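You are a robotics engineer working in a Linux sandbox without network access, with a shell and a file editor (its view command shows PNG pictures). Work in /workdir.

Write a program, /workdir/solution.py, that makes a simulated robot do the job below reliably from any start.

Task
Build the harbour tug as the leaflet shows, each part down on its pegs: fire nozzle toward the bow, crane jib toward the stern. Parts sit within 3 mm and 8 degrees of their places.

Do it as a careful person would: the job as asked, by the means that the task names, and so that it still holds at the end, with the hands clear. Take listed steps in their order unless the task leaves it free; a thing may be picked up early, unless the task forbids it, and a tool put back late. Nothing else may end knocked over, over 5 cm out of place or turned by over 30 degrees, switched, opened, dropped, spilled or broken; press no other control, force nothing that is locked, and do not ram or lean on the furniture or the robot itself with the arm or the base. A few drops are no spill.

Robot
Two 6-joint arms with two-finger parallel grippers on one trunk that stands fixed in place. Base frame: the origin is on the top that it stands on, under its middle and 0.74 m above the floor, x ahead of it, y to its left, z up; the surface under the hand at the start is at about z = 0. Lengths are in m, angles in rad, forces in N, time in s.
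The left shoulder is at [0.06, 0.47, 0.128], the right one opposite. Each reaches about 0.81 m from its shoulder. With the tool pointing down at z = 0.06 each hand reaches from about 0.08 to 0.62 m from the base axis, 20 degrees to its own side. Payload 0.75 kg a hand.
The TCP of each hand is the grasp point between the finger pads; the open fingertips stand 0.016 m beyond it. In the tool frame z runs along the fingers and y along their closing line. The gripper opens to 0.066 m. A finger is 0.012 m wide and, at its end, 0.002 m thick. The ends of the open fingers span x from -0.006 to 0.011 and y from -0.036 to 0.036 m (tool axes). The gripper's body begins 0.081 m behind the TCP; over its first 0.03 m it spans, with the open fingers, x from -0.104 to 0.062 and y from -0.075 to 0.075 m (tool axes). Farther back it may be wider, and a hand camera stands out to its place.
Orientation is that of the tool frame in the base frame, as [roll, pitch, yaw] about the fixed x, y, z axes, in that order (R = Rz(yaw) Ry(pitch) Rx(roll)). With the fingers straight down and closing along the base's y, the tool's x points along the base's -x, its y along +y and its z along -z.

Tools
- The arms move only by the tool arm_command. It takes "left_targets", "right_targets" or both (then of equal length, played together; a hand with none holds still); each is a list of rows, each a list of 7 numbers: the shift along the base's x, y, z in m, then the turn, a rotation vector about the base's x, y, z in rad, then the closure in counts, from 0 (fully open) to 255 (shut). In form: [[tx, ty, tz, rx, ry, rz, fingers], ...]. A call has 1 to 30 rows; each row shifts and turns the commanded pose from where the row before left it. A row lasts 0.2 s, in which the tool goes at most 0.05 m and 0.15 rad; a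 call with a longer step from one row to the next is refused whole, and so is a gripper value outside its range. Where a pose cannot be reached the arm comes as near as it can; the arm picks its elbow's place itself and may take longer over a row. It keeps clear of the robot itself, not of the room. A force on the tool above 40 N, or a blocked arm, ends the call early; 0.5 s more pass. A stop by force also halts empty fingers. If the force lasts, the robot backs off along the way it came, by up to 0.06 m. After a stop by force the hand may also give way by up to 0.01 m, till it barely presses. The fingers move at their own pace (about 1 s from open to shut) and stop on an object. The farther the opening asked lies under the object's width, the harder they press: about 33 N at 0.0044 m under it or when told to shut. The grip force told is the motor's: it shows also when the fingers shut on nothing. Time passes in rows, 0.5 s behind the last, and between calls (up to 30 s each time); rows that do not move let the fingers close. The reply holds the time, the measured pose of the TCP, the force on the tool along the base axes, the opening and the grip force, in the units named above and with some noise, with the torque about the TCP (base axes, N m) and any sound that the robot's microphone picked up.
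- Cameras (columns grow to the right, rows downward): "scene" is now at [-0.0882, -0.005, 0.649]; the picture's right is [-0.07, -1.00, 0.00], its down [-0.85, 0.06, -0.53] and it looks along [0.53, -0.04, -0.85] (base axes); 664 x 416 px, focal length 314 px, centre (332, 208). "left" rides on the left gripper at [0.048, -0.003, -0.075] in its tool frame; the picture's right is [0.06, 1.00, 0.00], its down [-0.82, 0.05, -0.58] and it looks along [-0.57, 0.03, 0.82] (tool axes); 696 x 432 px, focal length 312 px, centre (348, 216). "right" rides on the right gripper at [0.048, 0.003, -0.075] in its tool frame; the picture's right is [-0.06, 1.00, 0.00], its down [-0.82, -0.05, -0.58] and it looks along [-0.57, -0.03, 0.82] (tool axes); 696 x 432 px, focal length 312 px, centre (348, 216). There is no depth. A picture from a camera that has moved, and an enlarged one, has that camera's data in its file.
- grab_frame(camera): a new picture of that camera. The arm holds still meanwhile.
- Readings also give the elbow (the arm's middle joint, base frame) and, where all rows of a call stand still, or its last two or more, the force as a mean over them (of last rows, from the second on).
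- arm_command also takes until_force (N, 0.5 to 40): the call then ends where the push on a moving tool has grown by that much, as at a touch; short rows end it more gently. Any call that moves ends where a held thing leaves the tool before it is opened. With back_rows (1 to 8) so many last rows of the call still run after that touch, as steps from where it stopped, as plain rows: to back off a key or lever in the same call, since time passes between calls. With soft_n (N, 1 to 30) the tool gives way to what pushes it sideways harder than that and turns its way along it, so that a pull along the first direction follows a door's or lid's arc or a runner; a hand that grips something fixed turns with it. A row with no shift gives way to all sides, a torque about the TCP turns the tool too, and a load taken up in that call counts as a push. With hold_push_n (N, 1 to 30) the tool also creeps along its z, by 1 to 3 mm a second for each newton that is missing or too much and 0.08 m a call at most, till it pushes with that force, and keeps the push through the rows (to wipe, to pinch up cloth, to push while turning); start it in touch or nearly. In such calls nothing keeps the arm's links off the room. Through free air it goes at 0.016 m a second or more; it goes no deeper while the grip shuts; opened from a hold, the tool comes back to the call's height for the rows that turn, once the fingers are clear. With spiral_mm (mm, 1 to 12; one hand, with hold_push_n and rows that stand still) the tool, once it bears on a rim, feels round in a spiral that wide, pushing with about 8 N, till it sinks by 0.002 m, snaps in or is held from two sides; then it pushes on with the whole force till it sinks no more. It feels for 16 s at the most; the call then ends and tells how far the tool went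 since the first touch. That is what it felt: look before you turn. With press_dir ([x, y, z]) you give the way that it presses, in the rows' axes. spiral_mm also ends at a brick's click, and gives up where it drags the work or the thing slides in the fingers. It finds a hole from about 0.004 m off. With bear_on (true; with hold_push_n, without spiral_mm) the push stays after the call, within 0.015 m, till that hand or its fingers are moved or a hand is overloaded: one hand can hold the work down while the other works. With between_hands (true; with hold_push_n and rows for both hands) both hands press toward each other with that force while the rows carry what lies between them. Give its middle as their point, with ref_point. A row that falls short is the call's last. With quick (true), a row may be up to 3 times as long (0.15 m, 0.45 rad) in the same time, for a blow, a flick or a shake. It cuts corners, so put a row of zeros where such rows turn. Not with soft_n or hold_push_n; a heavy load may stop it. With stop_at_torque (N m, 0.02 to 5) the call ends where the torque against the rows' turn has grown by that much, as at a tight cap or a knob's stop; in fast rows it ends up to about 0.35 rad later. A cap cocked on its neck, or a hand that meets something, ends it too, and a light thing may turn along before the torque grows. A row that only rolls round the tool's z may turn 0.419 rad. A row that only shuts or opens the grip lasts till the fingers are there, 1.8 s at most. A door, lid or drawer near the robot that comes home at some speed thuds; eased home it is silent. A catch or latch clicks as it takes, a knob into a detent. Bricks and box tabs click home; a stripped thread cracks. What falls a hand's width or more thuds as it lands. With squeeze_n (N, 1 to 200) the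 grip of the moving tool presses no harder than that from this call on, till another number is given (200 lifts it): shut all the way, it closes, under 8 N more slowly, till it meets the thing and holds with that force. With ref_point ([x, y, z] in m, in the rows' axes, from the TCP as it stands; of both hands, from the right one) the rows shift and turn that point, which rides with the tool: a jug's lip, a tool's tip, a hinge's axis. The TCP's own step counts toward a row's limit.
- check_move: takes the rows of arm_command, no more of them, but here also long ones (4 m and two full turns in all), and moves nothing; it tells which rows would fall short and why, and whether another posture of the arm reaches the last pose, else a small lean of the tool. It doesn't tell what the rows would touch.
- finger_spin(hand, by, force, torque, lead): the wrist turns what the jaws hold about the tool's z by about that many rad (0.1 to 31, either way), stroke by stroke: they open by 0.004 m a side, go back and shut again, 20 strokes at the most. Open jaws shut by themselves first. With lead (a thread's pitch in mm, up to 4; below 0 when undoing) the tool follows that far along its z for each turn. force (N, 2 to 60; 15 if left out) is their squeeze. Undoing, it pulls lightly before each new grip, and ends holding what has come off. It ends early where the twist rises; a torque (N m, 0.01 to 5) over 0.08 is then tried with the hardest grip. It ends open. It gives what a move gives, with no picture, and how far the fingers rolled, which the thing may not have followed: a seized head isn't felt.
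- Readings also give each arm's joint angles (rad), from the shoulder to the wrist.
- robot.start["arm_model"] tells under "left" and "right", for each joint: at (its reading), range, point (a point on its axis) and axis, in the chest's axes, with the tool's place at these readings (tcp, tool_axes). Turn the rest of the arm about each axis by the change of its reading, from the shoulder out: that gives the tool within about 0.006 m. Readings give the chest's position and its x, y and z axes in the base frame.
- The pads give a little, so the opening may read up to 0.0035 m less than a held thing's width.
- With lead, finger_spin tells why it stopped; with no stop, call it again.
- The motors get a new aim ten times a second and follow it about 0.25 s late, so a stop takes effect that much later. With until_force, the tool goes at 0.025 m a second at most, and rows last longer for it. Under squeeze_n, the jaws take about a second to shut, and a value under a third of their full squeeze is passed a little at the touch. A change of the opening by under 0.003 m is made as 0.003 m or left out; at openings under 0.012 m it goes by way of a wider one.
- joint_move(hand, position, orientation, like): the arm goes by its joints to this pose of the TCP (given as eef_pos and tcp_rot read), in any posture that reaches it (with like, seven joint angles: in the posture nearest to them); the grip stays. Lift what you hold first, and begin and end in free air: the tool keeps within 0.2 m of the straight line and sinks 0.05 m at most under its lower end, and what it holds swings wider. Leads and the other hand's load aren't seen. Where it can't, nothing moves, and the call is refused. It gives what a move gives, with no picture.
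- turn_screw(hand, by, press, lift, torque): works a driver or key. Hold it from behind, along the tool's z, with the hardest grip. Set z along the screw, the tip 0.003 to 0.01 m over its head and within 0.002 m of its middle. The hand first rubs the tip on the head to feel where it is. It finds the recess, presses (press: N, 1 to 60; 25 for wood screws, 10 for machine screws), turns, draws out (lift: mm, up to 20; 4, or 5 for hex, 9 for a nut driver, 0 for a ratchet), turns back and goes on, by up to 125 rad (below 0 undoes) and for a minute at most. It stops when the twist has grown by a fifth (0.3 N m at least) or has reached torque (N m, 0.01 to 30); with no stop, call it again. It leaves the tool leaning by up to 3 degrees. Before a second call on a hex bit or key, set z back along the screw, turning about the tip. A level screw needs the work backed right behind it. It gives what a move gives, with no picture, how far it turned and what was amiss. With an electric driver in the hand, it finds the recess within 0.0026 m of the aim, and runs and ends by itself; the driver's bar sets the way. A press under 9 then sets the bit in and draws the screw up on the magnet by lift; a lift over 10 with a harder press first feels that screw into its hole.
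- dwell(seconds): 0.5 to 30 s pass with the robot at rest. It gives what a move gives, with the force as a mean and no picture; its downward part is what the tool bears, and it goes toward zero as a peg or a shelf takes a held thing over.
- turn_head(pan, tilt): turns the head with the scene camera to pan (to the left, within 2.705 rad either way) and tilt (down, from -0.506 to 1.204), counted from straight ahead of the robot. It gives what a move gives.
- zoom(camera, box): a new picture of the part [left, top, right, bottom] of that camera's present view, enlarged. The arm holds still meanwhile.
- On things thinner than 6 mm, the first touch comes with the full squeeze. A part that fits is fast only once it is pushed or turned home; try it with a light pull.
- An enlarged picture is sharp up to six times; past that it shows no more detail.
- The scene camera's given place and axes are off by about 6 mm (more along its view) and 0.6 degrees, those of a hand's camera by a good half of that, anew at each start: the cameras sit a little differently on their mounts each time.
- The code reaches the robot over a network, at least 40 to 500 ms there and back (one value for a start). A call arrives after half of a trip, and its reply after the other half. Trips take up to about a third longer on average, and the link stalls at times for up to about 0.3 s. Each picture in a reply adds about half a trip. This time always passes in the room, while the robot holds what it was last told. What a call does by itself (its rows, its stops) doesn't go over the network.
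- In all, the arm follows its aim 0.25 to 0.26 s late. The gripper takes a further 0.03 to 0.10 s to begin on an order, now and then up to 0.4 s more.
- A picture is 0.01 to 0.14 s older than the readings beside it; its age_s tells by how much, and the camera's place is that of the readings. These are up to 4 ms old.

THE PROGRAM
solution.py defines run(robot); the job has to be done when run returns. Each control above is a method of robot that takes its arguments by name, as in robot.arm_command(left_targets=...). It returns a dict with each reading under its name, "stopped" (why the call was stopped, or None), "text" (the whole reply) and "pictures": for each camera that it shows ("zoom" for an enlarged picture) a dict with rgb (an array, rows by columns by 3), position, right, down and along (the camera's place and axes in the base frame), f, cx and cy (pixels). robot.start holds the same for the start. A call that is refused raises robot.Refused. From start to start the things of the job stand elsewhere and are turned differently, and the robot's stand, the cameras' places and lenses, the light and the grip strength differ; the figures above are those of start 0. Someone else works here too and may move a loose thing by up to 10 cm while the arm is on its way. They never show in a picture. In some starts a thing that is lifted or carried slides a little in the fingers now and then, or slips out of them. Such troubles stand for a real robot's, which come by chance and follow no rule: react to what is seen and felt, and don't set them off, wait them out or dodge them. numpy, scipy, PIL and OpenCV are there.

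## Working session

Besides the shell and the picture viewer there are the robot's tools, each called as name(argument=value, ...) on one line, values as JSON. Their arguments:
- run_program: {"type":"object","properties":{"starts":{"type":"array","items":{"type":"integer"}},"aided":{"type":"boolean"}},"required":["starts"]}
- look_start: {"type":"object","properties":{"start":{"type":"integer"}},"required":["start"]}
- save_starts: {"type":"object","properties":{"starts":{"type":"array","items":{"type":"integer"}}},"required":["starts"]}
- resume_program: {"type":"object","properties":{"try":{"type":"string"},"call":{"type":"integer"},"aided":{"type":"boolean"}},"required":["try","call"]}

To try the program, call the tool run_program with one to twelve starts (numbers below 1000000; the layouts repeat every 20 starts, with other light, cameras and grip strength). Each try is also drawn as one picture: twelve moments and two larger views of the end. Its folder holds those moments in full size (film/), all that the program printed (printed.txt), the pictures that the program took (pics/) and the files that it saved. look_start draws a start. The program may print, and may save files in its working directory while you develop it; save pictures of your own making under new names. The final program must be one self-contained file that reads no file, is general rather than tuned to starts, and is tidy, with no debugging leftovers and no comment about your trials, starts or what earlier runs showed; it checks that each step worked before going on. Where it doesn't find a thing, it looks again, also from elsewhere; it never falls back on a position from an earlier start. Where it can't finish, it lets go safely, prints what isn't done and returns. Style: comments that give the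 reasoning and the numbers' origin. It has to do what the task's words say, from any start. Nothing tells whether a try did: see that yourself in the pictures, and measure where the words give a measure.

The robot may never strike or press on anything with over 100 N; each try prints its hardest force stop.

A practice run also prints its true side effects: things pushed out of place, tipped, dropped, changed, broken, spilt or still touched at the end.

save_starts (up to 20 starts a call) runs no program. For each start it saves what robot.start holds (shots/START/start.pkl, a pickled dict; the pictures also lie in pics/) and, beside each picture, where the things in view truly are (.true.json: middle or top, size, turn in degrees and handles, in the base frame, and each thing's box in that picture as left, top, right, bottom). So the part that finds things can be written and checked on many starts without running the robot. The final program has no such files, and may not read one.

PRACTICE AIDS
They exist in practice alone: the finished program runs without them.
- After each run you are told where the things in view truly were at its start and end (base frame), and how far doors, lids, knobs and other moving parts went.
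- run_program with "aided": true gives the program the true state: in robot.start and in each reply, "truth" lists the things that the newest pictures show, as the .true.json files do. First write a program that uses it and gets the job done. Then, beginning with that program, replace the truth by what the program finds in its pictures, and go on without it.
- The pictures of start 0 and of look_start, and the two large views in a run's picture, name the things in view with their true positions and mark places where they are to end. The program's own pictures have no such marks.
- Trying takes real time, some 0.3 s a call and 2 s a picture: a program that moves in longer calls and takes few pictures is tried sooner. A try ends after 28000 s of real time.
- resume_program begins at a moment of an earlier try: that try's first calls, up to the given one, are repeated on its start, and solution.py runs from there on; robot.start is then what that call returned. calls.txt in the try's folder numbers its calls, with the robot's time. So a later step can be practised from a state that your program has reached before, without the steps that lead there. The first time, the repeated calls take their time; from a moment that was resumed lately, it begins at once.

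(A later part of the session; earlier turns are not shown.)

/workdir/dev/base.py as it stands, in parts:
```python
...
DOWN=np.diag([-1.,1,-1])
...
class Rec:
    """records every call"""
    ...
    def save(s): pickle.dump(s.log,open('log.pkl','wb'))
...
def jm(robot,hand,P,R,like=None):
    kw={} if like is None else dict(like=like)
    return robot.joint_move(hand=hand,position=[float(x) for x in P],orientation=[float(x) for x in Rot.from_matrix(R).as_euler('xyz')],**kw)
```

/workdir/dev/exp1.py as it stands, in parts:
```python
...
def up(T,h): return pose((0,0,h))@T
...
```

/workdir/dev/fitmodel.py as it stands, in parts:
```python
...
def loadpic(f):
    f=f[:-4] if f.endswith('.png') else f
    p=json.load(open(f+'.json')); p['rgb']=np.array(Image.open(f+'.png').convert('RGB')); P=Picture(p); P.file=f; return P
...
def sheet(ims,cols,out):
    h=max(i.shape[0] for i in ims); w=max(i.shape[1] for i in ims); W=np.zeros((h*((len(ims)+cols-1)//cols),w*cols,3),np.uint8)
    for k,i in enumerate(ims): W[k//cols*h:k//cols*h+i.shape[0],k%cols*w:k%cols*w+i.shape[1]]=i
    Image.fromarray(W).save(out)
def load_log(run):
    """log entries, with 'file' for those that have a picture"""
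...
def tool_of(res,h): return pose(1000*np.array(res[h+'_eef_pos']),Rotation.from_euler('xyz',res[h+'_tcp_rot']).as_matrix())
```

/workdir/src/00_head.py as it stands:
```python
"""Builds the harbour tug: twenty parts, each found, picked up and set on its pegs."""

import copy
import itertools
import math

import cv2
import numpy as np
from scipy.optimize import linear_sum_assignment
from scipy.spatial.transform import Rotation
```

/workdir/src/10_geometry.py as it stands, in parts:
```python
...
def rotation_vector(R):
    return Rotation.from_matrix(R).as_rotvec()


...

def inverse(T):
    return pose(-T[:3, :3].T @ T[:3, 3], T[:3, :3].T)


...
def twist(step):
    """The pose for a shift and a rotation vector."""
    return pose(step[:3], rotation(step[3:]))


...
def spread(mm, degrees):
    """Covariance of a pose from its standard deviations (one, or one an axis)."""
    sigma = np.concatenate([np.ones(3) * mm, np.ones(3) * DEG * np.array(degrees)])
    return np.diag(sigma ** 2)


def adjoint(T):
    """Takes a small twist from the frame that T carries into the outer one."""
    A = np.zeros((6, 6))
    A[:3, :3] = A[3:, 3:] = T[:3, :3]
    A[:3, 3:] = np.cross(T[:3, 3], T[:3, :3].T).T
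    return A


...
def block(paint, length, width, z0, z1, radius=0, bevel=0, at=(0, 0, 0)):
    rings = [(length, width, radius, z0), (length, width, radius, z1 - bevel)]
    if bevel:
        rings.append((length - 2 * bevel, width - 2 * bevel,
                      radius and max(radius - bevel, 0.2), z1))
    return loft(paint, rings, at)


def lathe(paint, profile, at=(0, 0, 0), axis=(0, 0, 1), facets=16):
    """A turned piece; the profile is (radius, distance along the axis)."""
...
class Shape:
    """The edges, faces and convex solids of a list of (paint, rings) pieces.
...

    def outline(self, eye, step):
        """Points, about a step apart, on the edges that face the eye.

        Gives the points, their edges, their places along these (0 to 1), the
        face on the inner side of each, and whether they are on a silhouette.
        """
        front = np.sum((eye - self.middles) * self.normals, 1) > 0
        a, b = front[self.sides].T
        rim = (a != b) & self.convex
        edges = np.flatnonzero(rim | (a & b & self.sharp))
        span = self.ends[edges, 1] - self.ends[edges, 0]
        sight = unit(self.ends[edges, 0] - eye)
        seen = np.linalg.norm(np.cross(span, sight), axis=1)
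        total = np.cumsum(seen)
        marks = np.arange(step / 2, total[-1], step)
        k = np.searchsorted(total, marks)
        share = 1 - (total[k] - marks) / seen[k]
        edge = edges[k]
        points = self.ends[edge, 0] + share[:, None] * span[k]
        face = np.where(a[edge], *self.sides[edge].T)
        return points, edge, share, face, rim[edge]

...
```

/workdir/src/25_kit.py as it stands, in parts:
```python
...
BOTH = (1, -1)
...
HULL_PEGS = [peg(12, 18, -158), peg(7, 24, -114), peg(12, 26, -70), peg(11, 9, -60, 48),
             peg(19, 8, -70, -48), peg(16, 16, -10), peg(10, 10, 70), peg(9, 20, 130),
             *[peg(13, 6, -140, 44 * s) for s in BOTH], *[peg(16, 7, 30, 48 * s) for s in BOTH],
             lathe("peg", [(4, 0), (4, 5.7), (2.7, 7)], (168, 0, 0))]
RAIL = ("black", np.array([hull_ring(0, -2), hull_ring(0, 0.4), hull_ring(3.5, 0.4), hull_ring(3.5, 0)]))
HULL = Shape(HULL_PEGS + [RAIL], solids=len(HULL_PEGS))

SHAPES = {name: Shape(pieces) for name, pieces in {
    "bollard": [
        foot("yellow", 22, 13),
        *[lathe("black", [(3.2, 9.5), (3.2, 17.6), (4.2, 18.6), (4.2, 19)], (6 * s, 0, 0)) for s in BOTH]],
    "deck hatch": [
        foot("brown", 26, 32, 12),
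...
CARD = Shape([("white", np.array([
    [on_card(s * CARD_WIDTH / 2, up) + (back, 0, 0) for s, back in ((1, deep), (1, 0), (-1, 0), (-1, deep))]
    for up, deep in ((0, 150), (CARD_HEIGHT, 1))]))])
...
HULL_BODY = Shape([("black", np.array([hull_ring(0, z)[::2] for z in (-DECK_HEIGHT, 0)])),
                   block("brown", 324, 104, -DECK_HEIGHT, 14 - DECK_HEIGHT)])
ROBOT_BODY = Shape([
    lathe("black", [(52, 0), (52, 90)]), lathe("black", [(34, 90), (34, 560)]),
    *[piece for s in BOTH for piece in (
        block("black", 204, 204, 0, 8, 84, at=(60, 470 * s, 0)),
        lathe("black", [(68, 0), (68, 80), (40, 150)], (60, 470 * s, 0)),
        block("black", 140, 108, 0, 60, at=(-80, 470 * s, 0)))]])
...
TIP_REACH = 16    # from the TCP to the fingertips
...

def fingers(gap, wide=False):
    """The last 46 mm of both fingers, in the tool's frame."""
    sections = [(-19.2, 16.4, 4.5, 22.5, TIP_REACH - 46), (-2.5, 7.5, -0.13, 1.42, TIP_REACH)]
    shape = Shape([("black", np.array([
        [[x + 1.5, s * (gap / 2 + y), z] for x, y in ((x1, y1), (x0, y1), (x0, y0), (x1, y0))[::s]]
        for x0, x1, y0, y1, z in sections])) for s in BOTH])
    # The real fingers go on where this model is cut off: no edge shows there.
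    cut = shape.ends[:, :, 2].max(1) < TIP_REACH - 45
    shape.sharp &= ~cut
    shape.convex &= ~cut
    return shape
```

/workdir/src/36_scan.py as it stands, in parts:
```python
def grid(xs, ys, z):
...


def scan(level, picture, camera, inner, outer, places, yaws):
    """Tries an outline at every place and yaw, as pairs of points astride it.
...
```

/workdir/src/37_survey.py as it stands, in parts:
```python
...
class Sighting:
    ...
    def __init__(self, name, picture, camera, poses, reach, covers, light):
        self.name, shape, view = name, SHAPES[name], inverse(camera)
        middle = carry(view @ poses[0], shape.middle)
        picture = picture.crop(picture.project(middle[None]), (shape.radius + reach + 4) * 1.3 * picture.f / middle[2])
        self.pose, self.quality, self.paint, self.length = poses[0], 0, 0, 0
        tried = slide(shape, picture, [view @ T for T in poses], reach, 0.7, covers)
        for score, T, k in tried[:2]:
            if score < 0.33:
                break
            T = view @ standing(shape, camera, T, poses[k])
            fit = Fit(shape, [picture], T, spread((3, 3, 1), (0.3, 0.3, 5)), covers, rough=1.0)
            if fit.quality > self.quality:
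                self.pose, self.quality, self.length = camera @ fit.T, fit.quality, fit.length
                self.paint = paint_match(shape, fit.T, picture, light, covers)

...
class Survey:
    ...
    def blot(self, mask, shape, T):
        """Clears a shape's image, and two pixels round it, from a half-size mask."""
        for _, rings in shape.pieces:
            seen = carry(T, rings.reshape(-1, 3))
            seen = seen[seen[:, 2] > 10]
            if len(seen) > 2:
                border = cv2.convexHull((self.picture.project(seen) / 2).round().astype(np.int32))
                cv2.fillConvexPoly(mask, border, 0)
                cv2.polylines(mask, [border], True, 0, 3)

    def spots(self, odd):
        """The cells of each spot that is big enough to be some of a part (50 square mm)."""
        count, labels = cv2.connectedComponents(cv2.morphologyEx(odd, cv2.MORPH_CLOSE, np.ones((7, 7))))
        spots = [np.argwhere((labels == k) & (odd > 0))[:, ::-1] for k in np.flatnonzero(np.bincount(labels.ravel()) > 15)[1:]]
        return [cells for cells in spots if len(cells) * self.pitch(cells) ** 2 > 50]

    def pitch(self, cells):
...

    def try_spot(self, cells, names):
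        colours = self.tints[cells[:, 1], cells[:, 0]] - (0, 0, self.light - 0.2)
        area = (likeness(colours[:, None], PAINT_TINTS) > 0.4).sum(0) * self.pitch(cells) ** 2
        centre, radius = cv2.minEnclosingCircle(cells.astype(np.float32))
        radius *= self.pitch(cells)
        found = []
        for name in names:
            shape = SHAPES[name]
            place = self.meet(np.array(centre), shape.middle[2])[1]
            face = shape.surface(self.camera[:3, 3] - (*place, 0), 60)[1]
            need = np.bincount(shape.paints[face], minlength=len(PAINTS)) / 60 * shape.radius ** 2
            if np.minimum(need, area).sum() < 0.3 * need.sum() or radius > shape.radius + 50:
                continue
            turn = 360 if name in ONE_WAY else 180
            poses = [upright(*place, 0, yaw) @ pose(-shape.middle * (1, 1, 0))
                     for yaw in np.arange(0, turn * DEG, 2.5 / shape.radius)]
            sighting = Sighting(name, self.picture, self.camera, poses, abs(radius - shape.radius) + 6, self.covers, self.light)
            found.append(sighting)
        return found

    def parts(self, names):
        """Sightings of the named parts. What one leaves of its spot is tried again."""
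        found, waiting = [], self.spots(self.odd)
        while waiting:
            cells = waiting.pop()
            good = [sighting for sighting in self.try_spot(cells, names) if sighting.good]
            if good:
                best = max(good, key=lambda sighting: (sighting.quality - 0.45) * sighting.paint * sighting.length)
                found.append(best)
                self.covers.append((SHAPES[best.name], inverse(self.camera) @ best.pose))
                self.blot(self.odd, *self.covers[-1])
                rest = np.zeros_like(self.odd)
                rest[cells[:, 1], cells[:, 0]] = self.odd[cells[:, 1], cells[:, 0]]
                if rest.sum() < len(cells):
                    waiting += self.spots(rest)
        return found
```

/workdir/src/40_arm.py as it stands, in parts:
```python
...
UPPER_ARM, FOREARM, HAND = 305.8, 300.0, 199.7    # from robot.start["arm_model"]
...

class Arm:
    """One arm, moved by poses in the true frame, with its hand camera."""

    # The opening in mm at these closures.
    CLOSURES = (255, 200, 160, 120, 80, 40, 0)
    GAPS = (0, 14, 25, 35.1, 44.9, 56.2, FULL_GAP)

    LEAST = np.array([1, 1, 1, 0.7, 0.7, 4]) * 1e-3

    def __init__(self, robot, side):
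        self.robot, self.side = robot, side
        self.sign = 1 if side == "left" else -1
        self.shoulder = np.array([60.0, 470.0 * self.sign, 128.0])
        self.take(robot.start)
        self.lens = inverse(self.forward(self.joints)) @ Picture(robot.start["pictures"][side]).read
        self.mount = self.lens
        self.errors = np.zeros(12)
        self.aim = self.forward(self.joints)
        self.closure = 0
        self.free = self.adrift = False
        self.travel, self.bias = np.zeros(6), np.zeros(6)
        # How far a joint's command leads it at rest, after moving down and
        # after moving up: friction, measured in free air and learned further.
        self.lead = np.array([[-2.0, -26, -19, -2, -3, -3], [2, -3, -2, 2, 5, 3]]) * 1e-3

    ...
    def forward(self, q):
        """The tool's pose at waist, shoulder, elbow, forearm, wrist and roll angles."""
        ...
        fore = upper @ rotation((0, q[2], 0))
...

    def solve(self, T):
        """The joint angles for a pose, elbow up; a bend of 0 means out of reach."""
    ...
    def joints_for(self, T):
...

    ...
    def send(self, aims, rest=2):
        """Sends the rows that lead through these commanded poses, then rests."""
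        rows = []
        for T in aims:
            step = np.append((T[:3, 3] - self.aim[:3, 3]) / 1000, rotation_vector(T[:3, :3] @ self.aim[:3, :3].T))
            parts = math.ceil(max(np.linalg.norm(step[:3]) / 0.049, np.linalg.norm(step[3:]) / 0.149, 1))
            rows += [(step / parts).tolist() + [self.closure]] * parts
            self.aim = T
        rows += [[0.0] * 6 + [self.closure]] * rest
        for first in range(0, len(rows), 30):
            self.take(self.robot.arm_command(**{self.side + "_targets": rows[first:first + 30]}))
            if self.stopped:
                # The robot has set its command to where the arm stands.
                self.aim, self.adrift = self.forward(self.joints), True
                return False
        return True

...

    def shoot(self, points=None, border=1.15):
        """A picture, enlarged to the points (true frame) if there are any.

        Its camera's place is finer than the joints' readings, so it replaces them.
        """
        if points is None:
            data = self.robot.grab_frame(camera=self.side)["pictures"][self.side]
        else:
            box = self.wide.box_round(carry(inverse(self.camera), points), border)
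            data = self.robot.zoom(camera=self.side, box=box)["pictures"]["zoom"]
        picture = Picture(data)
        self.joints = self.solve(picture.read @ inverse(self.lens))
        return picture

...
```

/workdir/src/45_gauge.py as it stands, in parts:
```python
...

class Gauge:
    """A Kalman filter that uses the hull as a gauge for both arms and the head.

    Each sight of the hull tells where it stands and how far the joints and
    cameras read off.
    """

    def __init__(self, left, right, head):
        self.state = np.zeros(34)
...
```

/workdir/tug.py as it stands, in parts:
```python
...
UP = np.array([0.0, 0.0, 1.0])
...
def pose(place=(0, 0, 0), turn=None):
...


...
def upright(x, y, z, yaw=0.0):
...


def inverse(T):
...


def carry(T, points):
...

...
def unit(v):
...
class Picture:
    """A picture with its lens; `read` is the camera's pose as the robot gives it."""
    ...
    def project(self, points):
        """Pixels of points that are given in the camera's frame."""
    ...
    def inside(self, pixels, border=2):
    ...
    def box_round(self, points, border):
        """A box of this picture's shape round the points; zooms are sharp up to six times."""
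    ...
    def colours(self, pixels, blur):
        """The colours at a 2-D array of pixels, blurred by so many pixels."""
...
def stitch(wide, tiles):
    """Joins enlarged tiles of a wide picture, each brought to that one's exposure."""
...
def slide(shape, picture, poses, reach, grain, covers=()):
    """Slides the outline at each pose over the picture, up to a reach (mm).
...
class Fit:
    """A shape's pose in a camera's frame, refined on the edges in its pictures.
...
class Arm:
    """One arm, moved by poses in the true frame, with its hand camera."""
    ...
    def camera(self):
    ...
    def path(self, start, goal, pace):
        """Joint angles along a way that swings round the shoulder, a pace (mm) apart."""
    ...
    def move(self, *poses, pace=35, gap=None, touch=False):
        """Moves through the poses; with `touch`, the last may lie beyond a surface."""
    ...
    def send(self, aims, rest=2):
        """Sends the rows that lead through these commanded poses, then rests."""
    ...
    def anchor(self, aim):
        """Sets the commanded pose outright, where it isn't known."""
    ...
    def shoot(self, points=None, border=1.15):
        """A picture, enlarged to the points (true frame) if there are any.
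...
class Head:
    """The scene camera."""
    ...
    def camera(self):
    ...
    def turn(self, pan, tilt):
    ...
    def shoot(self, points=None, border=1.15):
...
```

View /tmp/a.png

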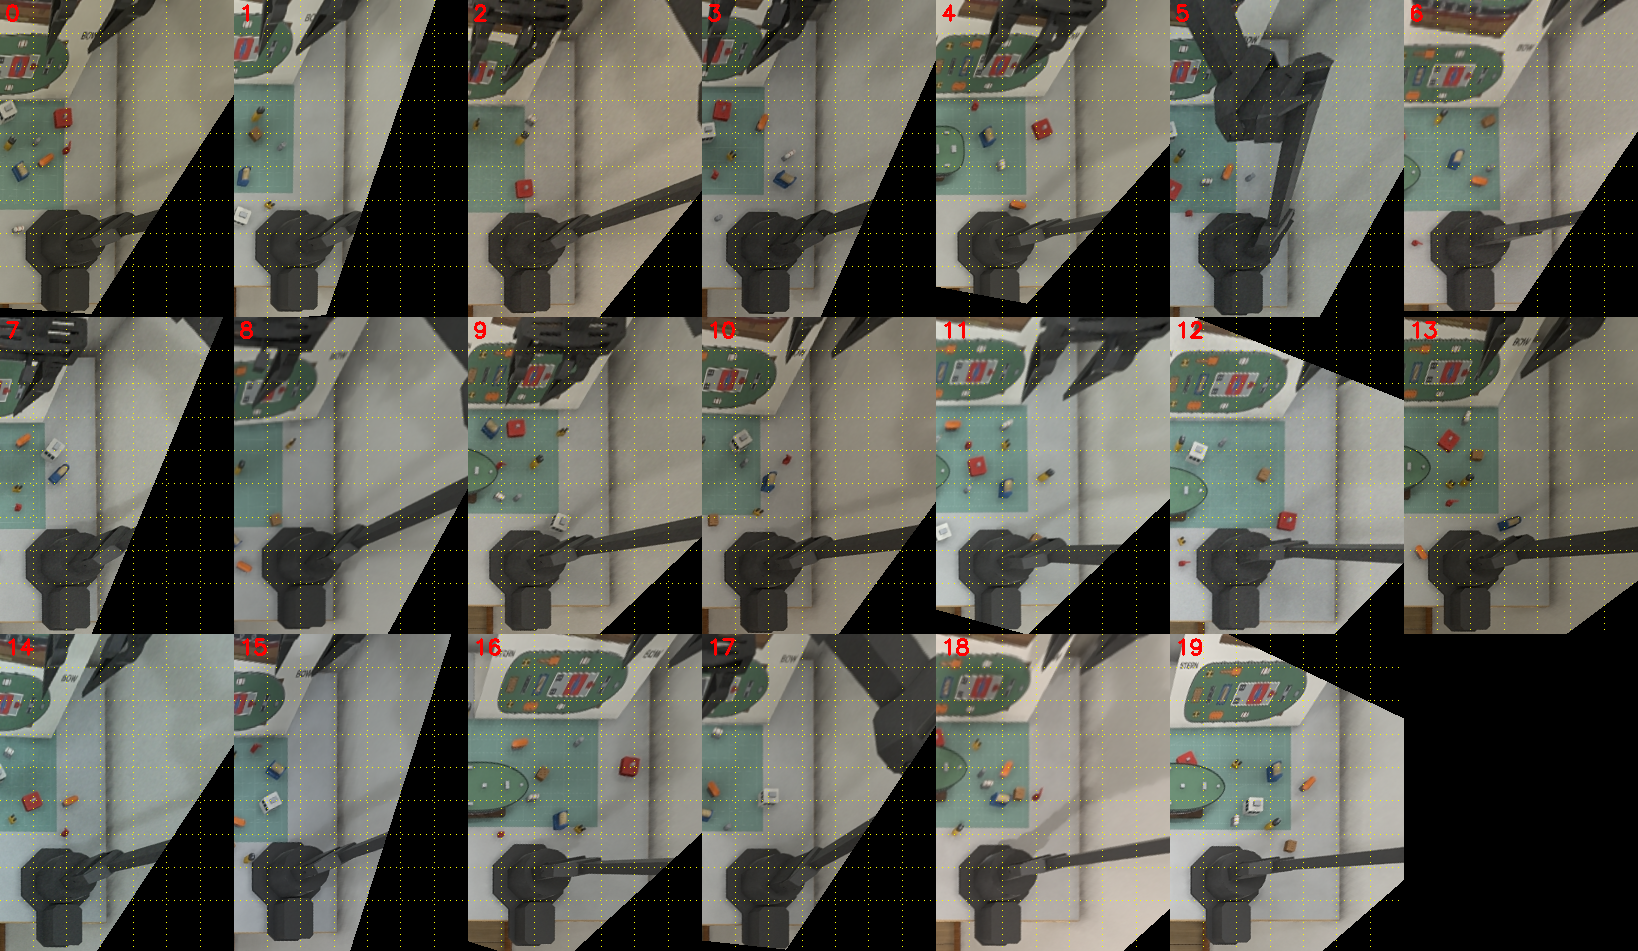

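View /tmp/b.png

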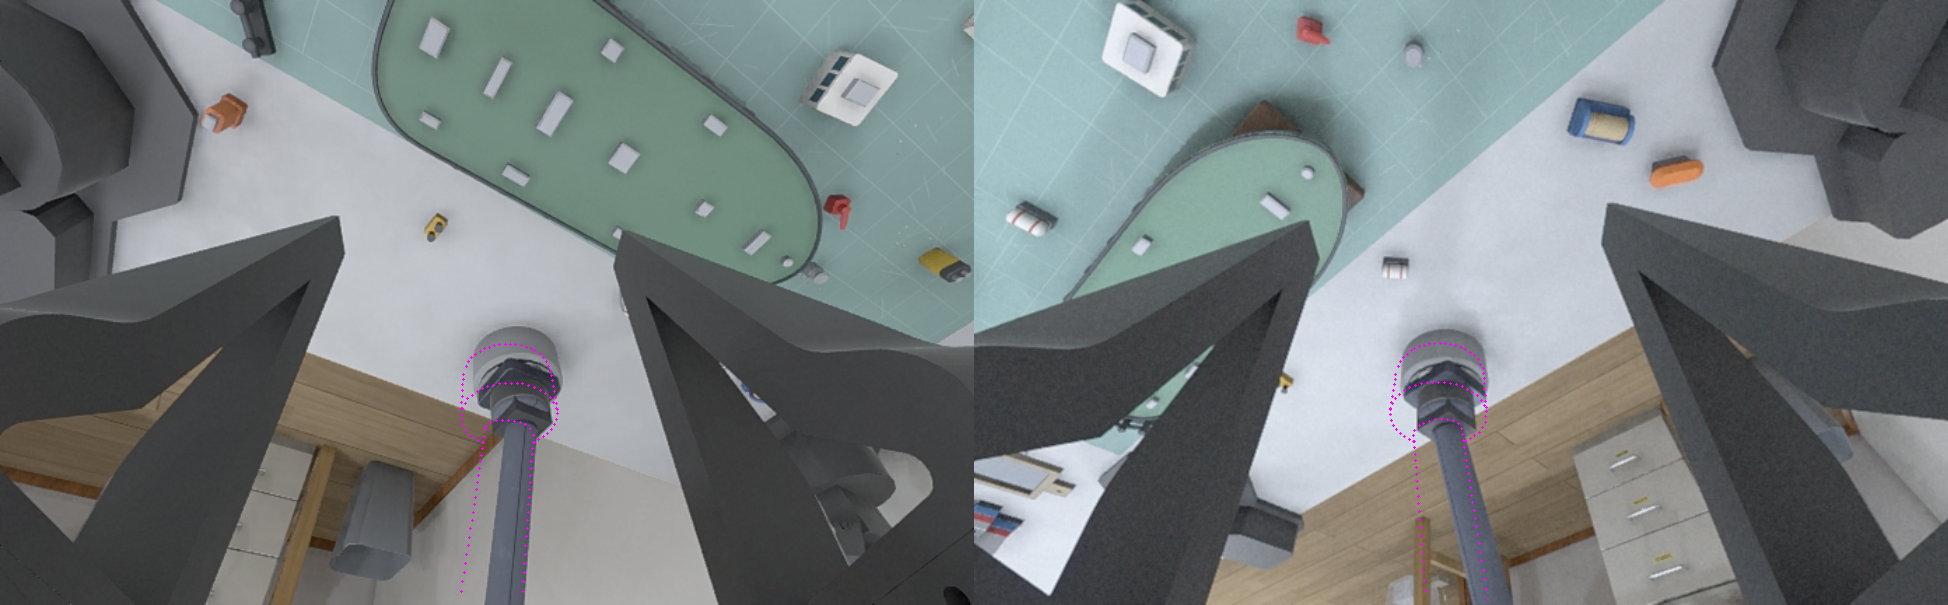

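```bash
cd /workdir && cat > dev/exp5.py <<'E'
from exp1 import *
from base import jm
def run(robot0):
    robot=Rec(robot0)
    try: go(robot)
    finally: robot.save()
def go(robot):
    L,R=[Arm(robot,h) for h in('left','right')]; head=Head(robot)
    for a in (L,R):
        a.anchor(up(a.tool,10)); a.move(upright(330,470*a.sign,330)@DOWN)
    head.turn(0.2,0.8); P=np.array([300,0,230.]); s=unit(P-head.camera[:3,3]); z=unit(np.cross(s,UP)); z=z*np.sign(-z[1])
    for k,(y,gap) in enumerate([(s,66),(np.cross(z,s),66),(np.cross(z,s),20)]):
        Rm=np.c_[np.cross(y,z),y,z]
        try: r=jm(robot,'left',P/1000,Rm)
        except robot.Refused as e: print(e); continue
        L.closure=round(np.interp(gap,L.GAPS,L.CLOSURES)); L.send([],6)
        robot.tag=('side',k); head.shoot(); head.shoot(carry(pose(P,Rm),[(x,y,z) for x in(-110,110) for y in (-80,80) for z in(30,-230)]),1.0)
E
cat > solution.py <<'E'
import sys; sys.path[:0]=['/workdir','/workdir/dev']
from exp5 import run
E
cat dev/finger.txt
```

```text
[('finger',np.array([[[x*1,s*(gap/2+y),z] for x,y in ((b,d),(a,d),(a,c),(b,c))[::s]] for a,b,c,d,z in [(~-19.58,~16.15,~4.57,~22.42,-30),(2.5-w,2.5+w,c0,c0+th,16)]])) for s in (1,-1)] @ w=~4.95;c0=~-0.15;th=~1.61
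```

run_program(starts=[36], aided=true)

```text
start 36: the program ran to its end; ended at 21 s after 18 calls; force stops 0; side effects: none; picture: runs/014_start36/film.png
truly, at the start (base frame, m): tug hull middle [0.292, -0.239, 0.037], turned -89.0 degrees; deckhouse middle [0.447, 0.102, 0.017], turned 114.0 degrees; towing winch middle [0.229, -0.561, 0.015], turned -87.0 degrees; towing post middle [0.091, -0.086, 0.014], turned 22.0 degrees; deck hatch middle [0.369, -0.509, 0.006], turned -122.0 degrees; anchor windlass middle [0.177, 0.207, 0.012], turned 54.0 degrees; capstan middle [0.46, -0.612, 0.011], turned -135.0 degrees; bollard middle [0.405, 0.208, 0.01], turned 24.0 degrees; bollard middle [0.207, -0.619, 0.01], turned -135.0 degrees; life raft middle [0.297, -0.479, 0.011], turned -83.0 degrees; life raft middle [0.234, 0.151, 0.011], turned -80.0 degrees; lifeboat middle [0.452, -0.438, 0.012], turned 100.0 degrees; crane post middle [0.273, 0.189, 0.022], turned -138.0 degrees; crane jib middle [0.466, -0.101, 0.012], turned -58.0 degrees; smoke stack middle [0.17, -0.114, 0.02], turned -153.0 degrees; smoke stack middle [0.541, -0.281, 0.02], turned 175.0 degrees
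truly, at the end (base frame, m): tug hull middle [0.292, -0.239, 0.037], turned -89.0 degrees; deckhouse middle [0.447, 0.102, 0.017], turned 114.0 degrees; towing winch middle [0.229, -0.561, 0.015], turned -87.0 degrees; towing post middle [0.091, -0.086, 0.014], turned 22.0 degrees; deck hatch middle [0.369, -0.509, 0.006], turned -122.0 degrees; anchor windlass middle [0.177, 0.207, 0.012], turned 54.0 degrees; capstan middle [0.46, -0.612, 0.011], turned -135.0 degrees; bollard middle [0.405, 0.208, 0.01], turned 24.0 degrees; life raft middle [0.297, -0.479, 0.011], turned -83.0 degrees; life raft middle [0.234, 0.151, 0.011], turned -80.0 degrees; lifeboat middle [0.452, -0.438, 0.012], turned 100.0 degrees; crane post middle [0.273, 0.189, 0.022], turned -138.0 degrees; crane jib middle [0.466, -0.101, 0.012], turned -58.0 degrees; smoke stack middle [0.17, -0.114, 0.02], turned -153.0 degrees; smoke stack middle [0.541, -0.281, 0.02], turned 175.0 degrees; fire nozzle middle [0.191, -0.384, 0.013], turned 92.0 degrees
```

```bash
cd /workdir && cat > /tmp/t.py <<'E'
import sys; sys.path[:0]=['/workdir','/workdir/dev']
from sv import *
L=load_log('014'); ims=[]
for i,e in enumerate(L):
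    if e['name']=='zoom':
        P=loadpic(e['file']); r=[x for x in L[:i] if x['name']=='arm_command'][-1]['res']; T=tool_of(r,'left'); k=e['tag'][1]
        us=np.arange(-260,40,0.4); vs=np.arange(-130,130,0.4)
        X=np.zeros((len(vs),len(us),3)); X[...,2]=us[None]; X[...,0 if k==0 else 1]=vs[:,None]
        im=P.colours(P.project(carry(inverse(P.read)@T,X)),0.5); im=(255*(im/255)**0.45).astype(np.uint8)
        for v in range(-260,40,20): im[::5,int((v+260)/.4)]=(255,255,0) if v%100==0 else (0,160,255)
        for v in range(-120,130,20): im[int((v+130)/.4),::5]=(255,255,0) if v%100==0 else (0,160,255)
        ims.append(im); print(r['left_opening'])
sheet(ims,2,'/tmp/a.png')
E
python3 /tmp/t.py
```

```text
0.0661
0.0661
0.0201
```

View /tmp/a.png

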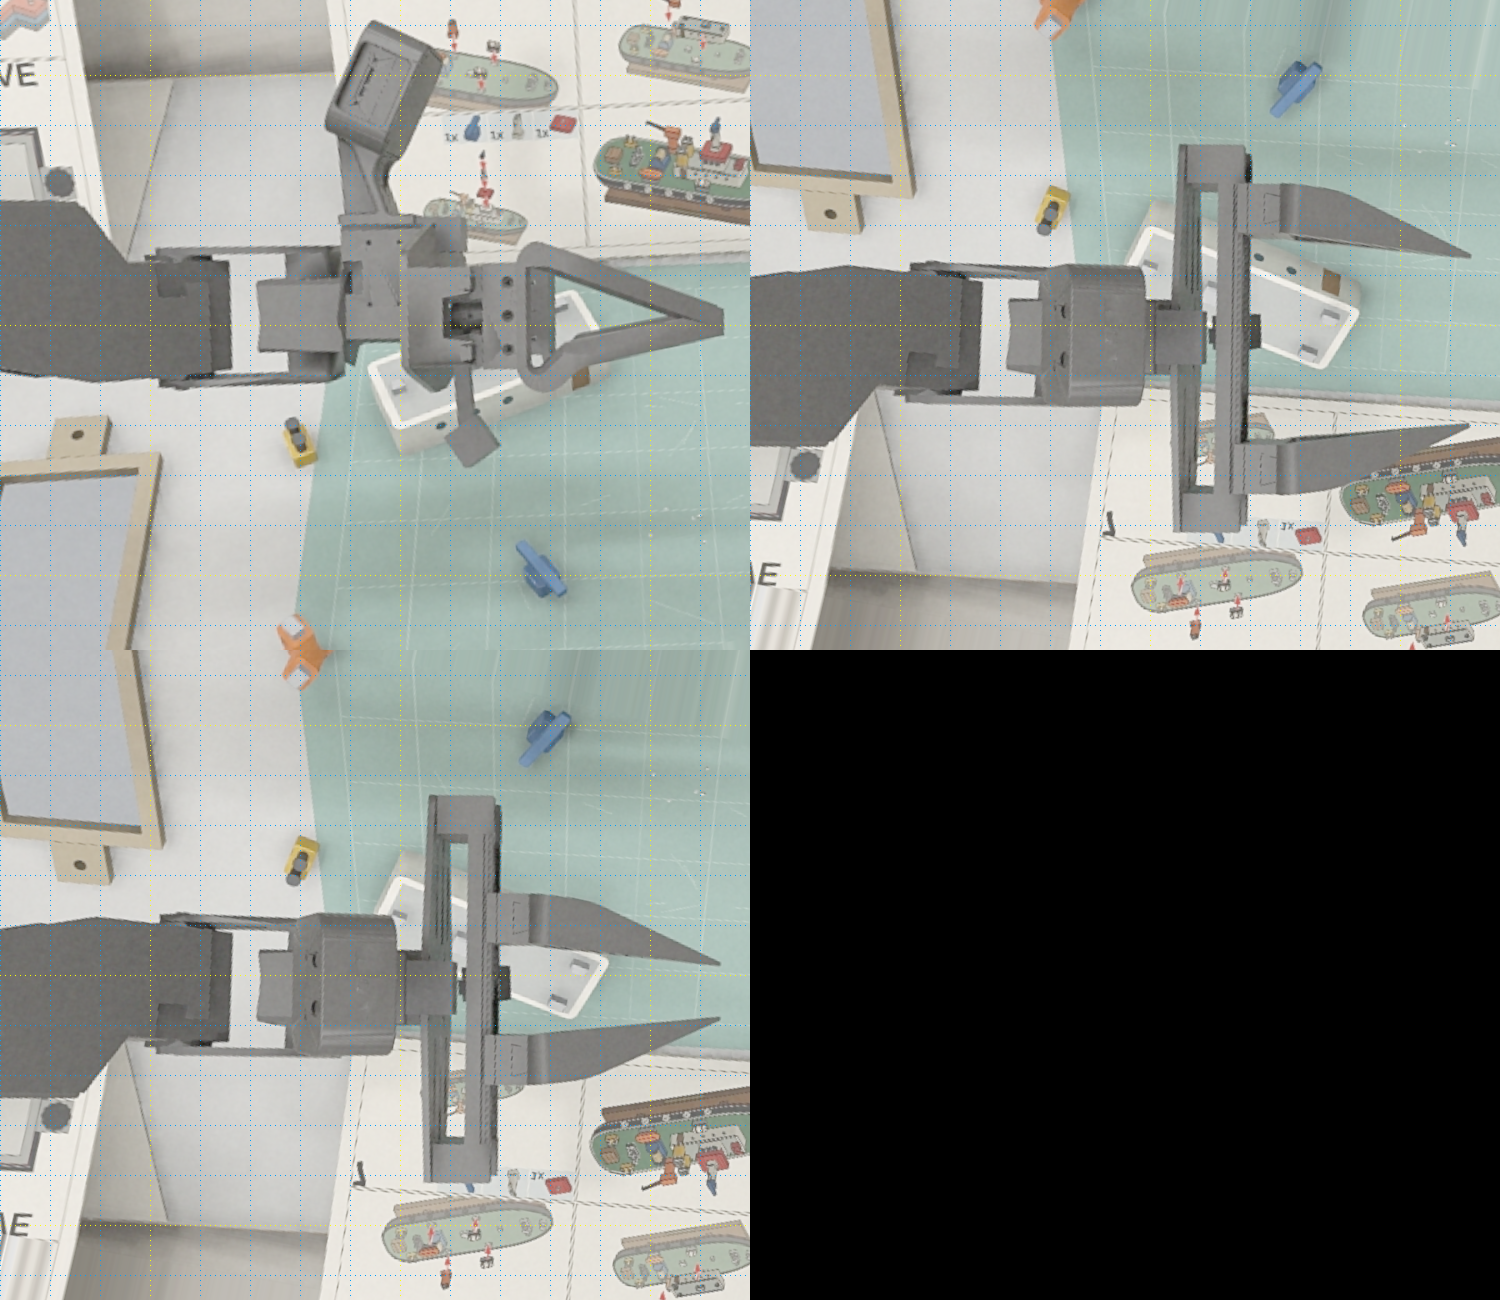

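```bash
cd /workdir && python3 - <<'E'
import re
def sub(f,a,b,n=1):
    s=open(f).read(); assert a in s,(f,a); open(f,'w').write(s.replace(a,b,n))
sub('src/00_head.py','import itertools\n','import functools\nimport itertools\n')
sub('src/00_head.py','from scipy.optimize import linear_sum_assignment\n','')
# geometry
sub('src/10_geometry.py','''def inverse(T):''','''def raised(T, height):
    return pose((0, 0, height)) @ T


def inverse(T):''')
sub('src/10_geometry.py','''    def outline(self''','''    def distance(self, points):
        """How far outside the shape the points lie, at least."""
        return np.min([(points @ n.T - offset).max(1) for n, offset, _, _ in self.solids], 0)

    @functools.cached_property
    def cloud(self):
        """Points all over the shape: 3 mm apart on a part, more on larger things."""
        spacing = max(3, self.radius / 25)
        points = []
        for a, b, c, d in self.quads:
            s, t = (np.linspace(0, 1, 2 + int(np.linalg.norm(side, axis=1).max() / spacing))
                    for side in ((b - a, c - d), (d - a, c - b)))
            s, t = s[:, None], t[:, None, None]
            points.append(((1 - t) * (a + s * (b - a)) + t * (d + s * (c - d))).reshape(-1, 3))
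        points = np.vstack(points)
        return points[np.unique((points / spacing * 1.5).round(), axis=0, return_index=True)[1]]

    def outline(self''')
s=open('src/25_kit.py').read()
s=s.replace('lathe("black", [(52, 0), (52, 90)]), lathe("black", [(34, 90), (34, 560)]),','lathe("black", [(52, 0), (52, 50), (42, 130)]), lathe("black", [(20, 0), (20, 430)], (0, 0, 100), (-0.25, 0, 1)),')
a=s.index('def fingers(')
s=s[:a]+'''# Sections through a finger: its span in the tool's x, its inner and outer
# faces beyond half the opening, and the distance from the tip.
FINGER = [(-22, 24, 7, 28, 92), (-27, 29, 7, 28, 72), (-17.7, 17.9, 4.5, 22.5, 46), (-1, 9, -0.13, 1.42, 0)]


def finger_pieces(gap, sections):
    return [("black", np.array([
        [[x, s * (gap / 2 + y), TIP_REACH - back] for x, y in ((x1, y1), (x0, y1), (x0, y0), (x1, y0))[::s]]
        for x0, x1, y0, y1, back in sections])) for s in BOTH]


def fingertips(gap):
    """The last 46 mm of both fingers, which are true enough to be fitted."""
    shape = Shape(finger_pieces(gap, FINGER[2:]))
    # The real fingers go on where this model is cut off: no edge shows there.
    cut = shape.ends[:, :, 2].max(1) < TIP_REACH - 45
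    shape.sharp &= ~cut
    shape.convex &= ~cut
    return shape


@functools.lru_cache(maxsize=None)
def hand(gap):
    """The fingers, their rail, the camera, the box opposite it and the wrist."""
    return Shape(finger_pieces(gap, FINGER) + [
        block("black", 54, 154, -105, -74, at=(5, 0, 0)), block("black", 38, 24, -97, -72, at=(44, 0, 0)),
        block("black", 98, 60, -145, -95, at=(-71, 0, 0)), block("black", 74, 64, -215, -100, at=(-5, 0, 0))])
'''
s=s.replace('''HULL = Shape(HULL_PEGS + [RAIL], solids=len(HULL_PEGS))
''','''HULL = Shape(HULL_PEGS + [RAIL], solids=len(HULL_PEGS))
''')
open('src/25_kit.py','w').write(s)

s=open('src/40_arm.py').read()
s=s.replace('''class Arm:
    """One arm''','''class Mishap(Exception):
    """Something didn't go as planned; the step is tried again from what is seen."""


class Eye:
    """A camera: `name` is the robot's word for it, `camera` its true pose."""

    def shoot(self):
        self.wide = self.receive(self.robot.grab_frame(camera=self.name)["pictures"][self.name])
        return self.wide

    def zoom(self, points, border=1.15):
        """A picture that is enlarged to these points (true frame)."""
        return self.enlarge(self.wide.box_round(carry(inverse(self.camera), points), border))

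    def enlarge(self, box):
        return self.receive(self.robot.zoom(camera=self.name, box=box)["pictures"]["zoom"])

    def mosaic(self, points, times):
        """One picture, so many times enlarged, of those tiles that show some of the points."""
        pixels = self.shoot().project(carry(inverse(self.camera), points))
        pixels = pixels[self.wide.inside(pixels)]
        tile = self.wide.size // times
        first = np.minimum(pixels.min(0), self.wide.size - tile * (np.ptp(pixels, axis=0) // tile + 1)).clip(min=0) // 1
        corners = first + tile * np.unique((pixels - first) // tile, axis=0)
        return stitch(self.wide, [self.enlarge([*corner, *corner + tile]) for corner in corners.tolist()])

    def receive(self, data):
        return Picture(data)

    def covers(self):
        """What is always in this camera's view, as (shape, pose in its frame)."""
        return []


class Arm(Eye):
    """One arm''')
s=s.replace("self.robot, self.side = robot, side","self.robot, self.name = robot, side").replace("self.side","self.name")
s=s.replace('''        self.lens = inverse(self.forward(self.joints)) @ Picture(robot.start["pictures"][side]).read
''','''        self.wide = Picture(robot.start["pictures"][side])
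        self.lens = inverse(self.forward(self.joints)) @ self.wide.read
''')
s=s.replace('''        self.free = self.adrift = False
''','''        self.free, self.adrift = False, True
        self.load = None
''')
a=s.index('    def shoot(self, points=None')
s=s[:a]+'''    def receive(self, data):
        """A picture's camera pose is finer than the joints' readings, so it replaces them."""
        picture = Picture(data)
        self.joints = self.solve(picture.read @ inverse(self.lens))
        return picture

    def covers(self):
        view = inverse(self.mount)
        return [(Shape(finger_pieces(self.gap, FINGER)), view)]

    def find_fingers(self):
        """Finds where the camera truly sits from the open fingers in its picture."""
        shape, guess = fingertips(self.gap), inverse(self.lens)
        pictures = [self.shoot(), self.zoom(carry(self.tool, shape.corners[shape.corners[:, 2] > 0]), 1.7)]
        # The camera is off by about 3 mm and 0.3 degrees.
        shift = adjoint(self.lens)
        start = slide(shape, self.wide, [guess], 11, 0.4)[0][1]
        fit = Fit(shape, pictures, guess, shift @ spread(3, 0.3) @ shift.T, start=start, rough=2.0)
        if fit.quality > 0.55:
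            self.mount = inverse(fit.T)
        return fit.quality > 0.55

    def allows(self, poses):
        """Asks the robot whether it would go through these poses: it keeps clear of itself."""
        aims = [self.aim] + [self.forward(self.joints_for(T)) for T in poses]
        rows = [self.row(a, b).tolist() + [self.closure] for a, b in zip(aims, aims[1:])]
        return "fall short" not in self.robot.check_move(**{self.name + "_targets": rows})["text"]

    @staticmethod
    def row(a, b):
        return np.append((b[:3, 3] - a[:3, 3]) / 1000, rotation_vector(b[:3, :3] @ a[:3, :3].T))

    def bones(self, T):
        """The upper arm's bend, the elbow and the wrist at a pose.

        The upper arm runs 300 mm straight, 0.197 rad behind its line to the elbow.
        """
        waist, lean, bend = self.joints_for(T)[:3]
        outward = np.array([math.cos(waist), math.sin(waist), 0])
        back, upper, fore = (math.sin(a) * outward + math.cos(a) * UP for a in (lean - 0.197, lean, lean + bend))
        return self.shoulder + np.array([300 * back, UPPER_ARM * upper, UPPER_ARM * upper + FOREARM * fore])
'''
s=s.replace("step = np.append((T[:3, 3] - self.aim[:3, 3]) / 1000, rotation_vector(T[:3, :3] @ self.aim[:3, :3].T))","step = self.row(self.aim, T)")
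open('src/40_arm.py','w').write(s)

s=open('src/45_gauge.py').read()
a=s.index('class Gauge')
s='''

class Head(Eye):
    """The scene camera."""

    name = "scene"

    def __init__(self, robot):
        self.robot = robot
        self.wide = Picture(robot.start["pictures"]["scene"])
        self.errors = np.zeros(6)

    @property
    def camera(self):
        return self.wide.read @ twist(self.errors)

    def turn(self, pan):
        self.robot.turn_head(pan=pan, tilt=0.95)
        self.shoot()


'''+s[a:]
open('src/45_gauge.py','w').write(s)

s=open('src/36_scan.py').read()
s+='''

def scan_for_wall(picture, camera):
    """The y of the wall on the right, from the dark crease along its foot, and a score."""
    line = grid(range(200, 620, 10), [0], 0)
    places = grid([0], range(-1000, -560, 3), 0)
    scores = scan(np.log(picture.rgb.mean(2) + 10), picture, camera, line + (0, 9, 0), line - (0, 3, 0), places, [0])[0]
    return places[scores.argmax(), 1], scores.max()
'''
open('src/36_scan.py','w').write(s)
s=open('src/37_survey.py').read()
s=s.replace('''        spots = [np.argwhere((labels == k) & (odd > 0))[:, ::-1] for k in np.flatnonzero(np.bincount(labels.ravel()) > 15)[1:]]
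''','''        cells = np.argwhere(odd)[:, ::-1]
        labels = labels[odd > 0]
        spots = []
        for spot in (cells[labels == k] for k in range(1, count)):
            # A large one may be several things that touch: it is cut into squares of 70 mm at most.
            share = (spot - spot.min(0)) / (np.ptp(spot, axis=0) + 1)
            square = (share * np.ceil(np.ptp(spot, axis=0) * self.pitch(spot) / 70)).astype(int) @ (1, 100)
            spots += [spot[square == k] for k in np.unique(square)]
''')
s=s.replace(" or radius > shape.radius + 50:",":")
s=s.replace('''            cells = waiting.pop()
''','''            cells = waiting.pop()
            cells = cells[self.odd[cells[:, 1], cells[:, 0]] > 0]
            if len(cells) * self.pitch(cells) ** 2 < 50:
                continue
''')
s=s.replace("        return [cells for cells in spots if len(cells) * self.pitch(cells) ** 2 > 50]\n","        return spots\n")
s=s.replace("cv2.polylines(mask, [border], True, 0, 3)","cv2.polylines(mask, [border], True, 0, 5)")
open('src/37_survey.py','w').write(s)
E
./build.sh; python3 dev/sv3.py 20 25 28 33 36 38; cat > /tmp/t.py <<'E'
import sys; sys.path[:0]=['/workdir','/workdir/dev']
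from sv import *
for st in range(20):
    M=loadpic(f'shots/{st}/pics/000_scene'); y,s=scan_for_wall(M,M.read); print(st,int(y),round(float(s),2),end=' | ')
print()
for n,s in [*SHAPES.items(),('hull',HULL),('body',HULL_BODY),('robot',ROBOT_BODY),('card',CARD)]: print(n,len(s.cloud),len(s.solids),end=', ')
print(len(hand(30).solids))
E
python3 /tmp/t.py
```

```text
20 time 22.0 min q 0.68 p 0.58
20 time 14.9 min q 0.70 p 0.60
  missing {'deckhouse': 1} extra {}
   not found deckhouse [417. 390.]
25 time 31.1 min q 0.61 p 0.64
25 time 18.1 min q 0.62 p 0.58
  missing {} extra {}
28 time 29.6 min q 0.58 p 0.46
28 time 16.7 min q 0.67 p 0.54
  missing {} extra {}
   not found deckhouse [425. 297.]
33 time 15.7 min q 0.64 p 0.60
33 time 20.1 min q 0.62 p 0.61
  missing {} extra {}
36 time 21.3 min q 0.68 p 0.71
36 time 20.4 min q 0.70 p 0.49
  missing {} extra {}
38 time 15.6 min q 0.68 p 0.49
38 time 15.0 min q 0.69 p 0.47
  missing {} extra {}
0 -649 1.0 | 1 -631 1.0 | 2 -619 1.0 | 3 -640 1.0 | 4 -718 1.0 | 5 -634 0.26 | 6 -736 1.0 | 7 -586 1.0 | 8 -601 1.0 | 9 -721 1.0 | 10 -625 1.0 | 11 -724 0.87 | 12 -799 1.0 | 13 -733 1.0 | 14 -616 1.0 | 15 -607 1.0 | 16 -844 1.0 | 17 -634 1.0 | 18 -730 1.0 | 19 -808 1.0 | 
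bollard 354 5, deck hatch 504 5, towing post 740 4, towing winch 1343 4, capstan 206 4, anchor windlass 685 8, crane post 570 3, lifeboat 719 2, life raft 568 4, deckhouse 6532 11, crane jib 485 3, wheelhouse 2759 8, fire nozzle 331 3, smoke stack 572 4, roof 1281 2, mast 734 6, radar 431 2, hull 1945 13, body 5499 2, robot 1144 8, card 3922 1, 8
```

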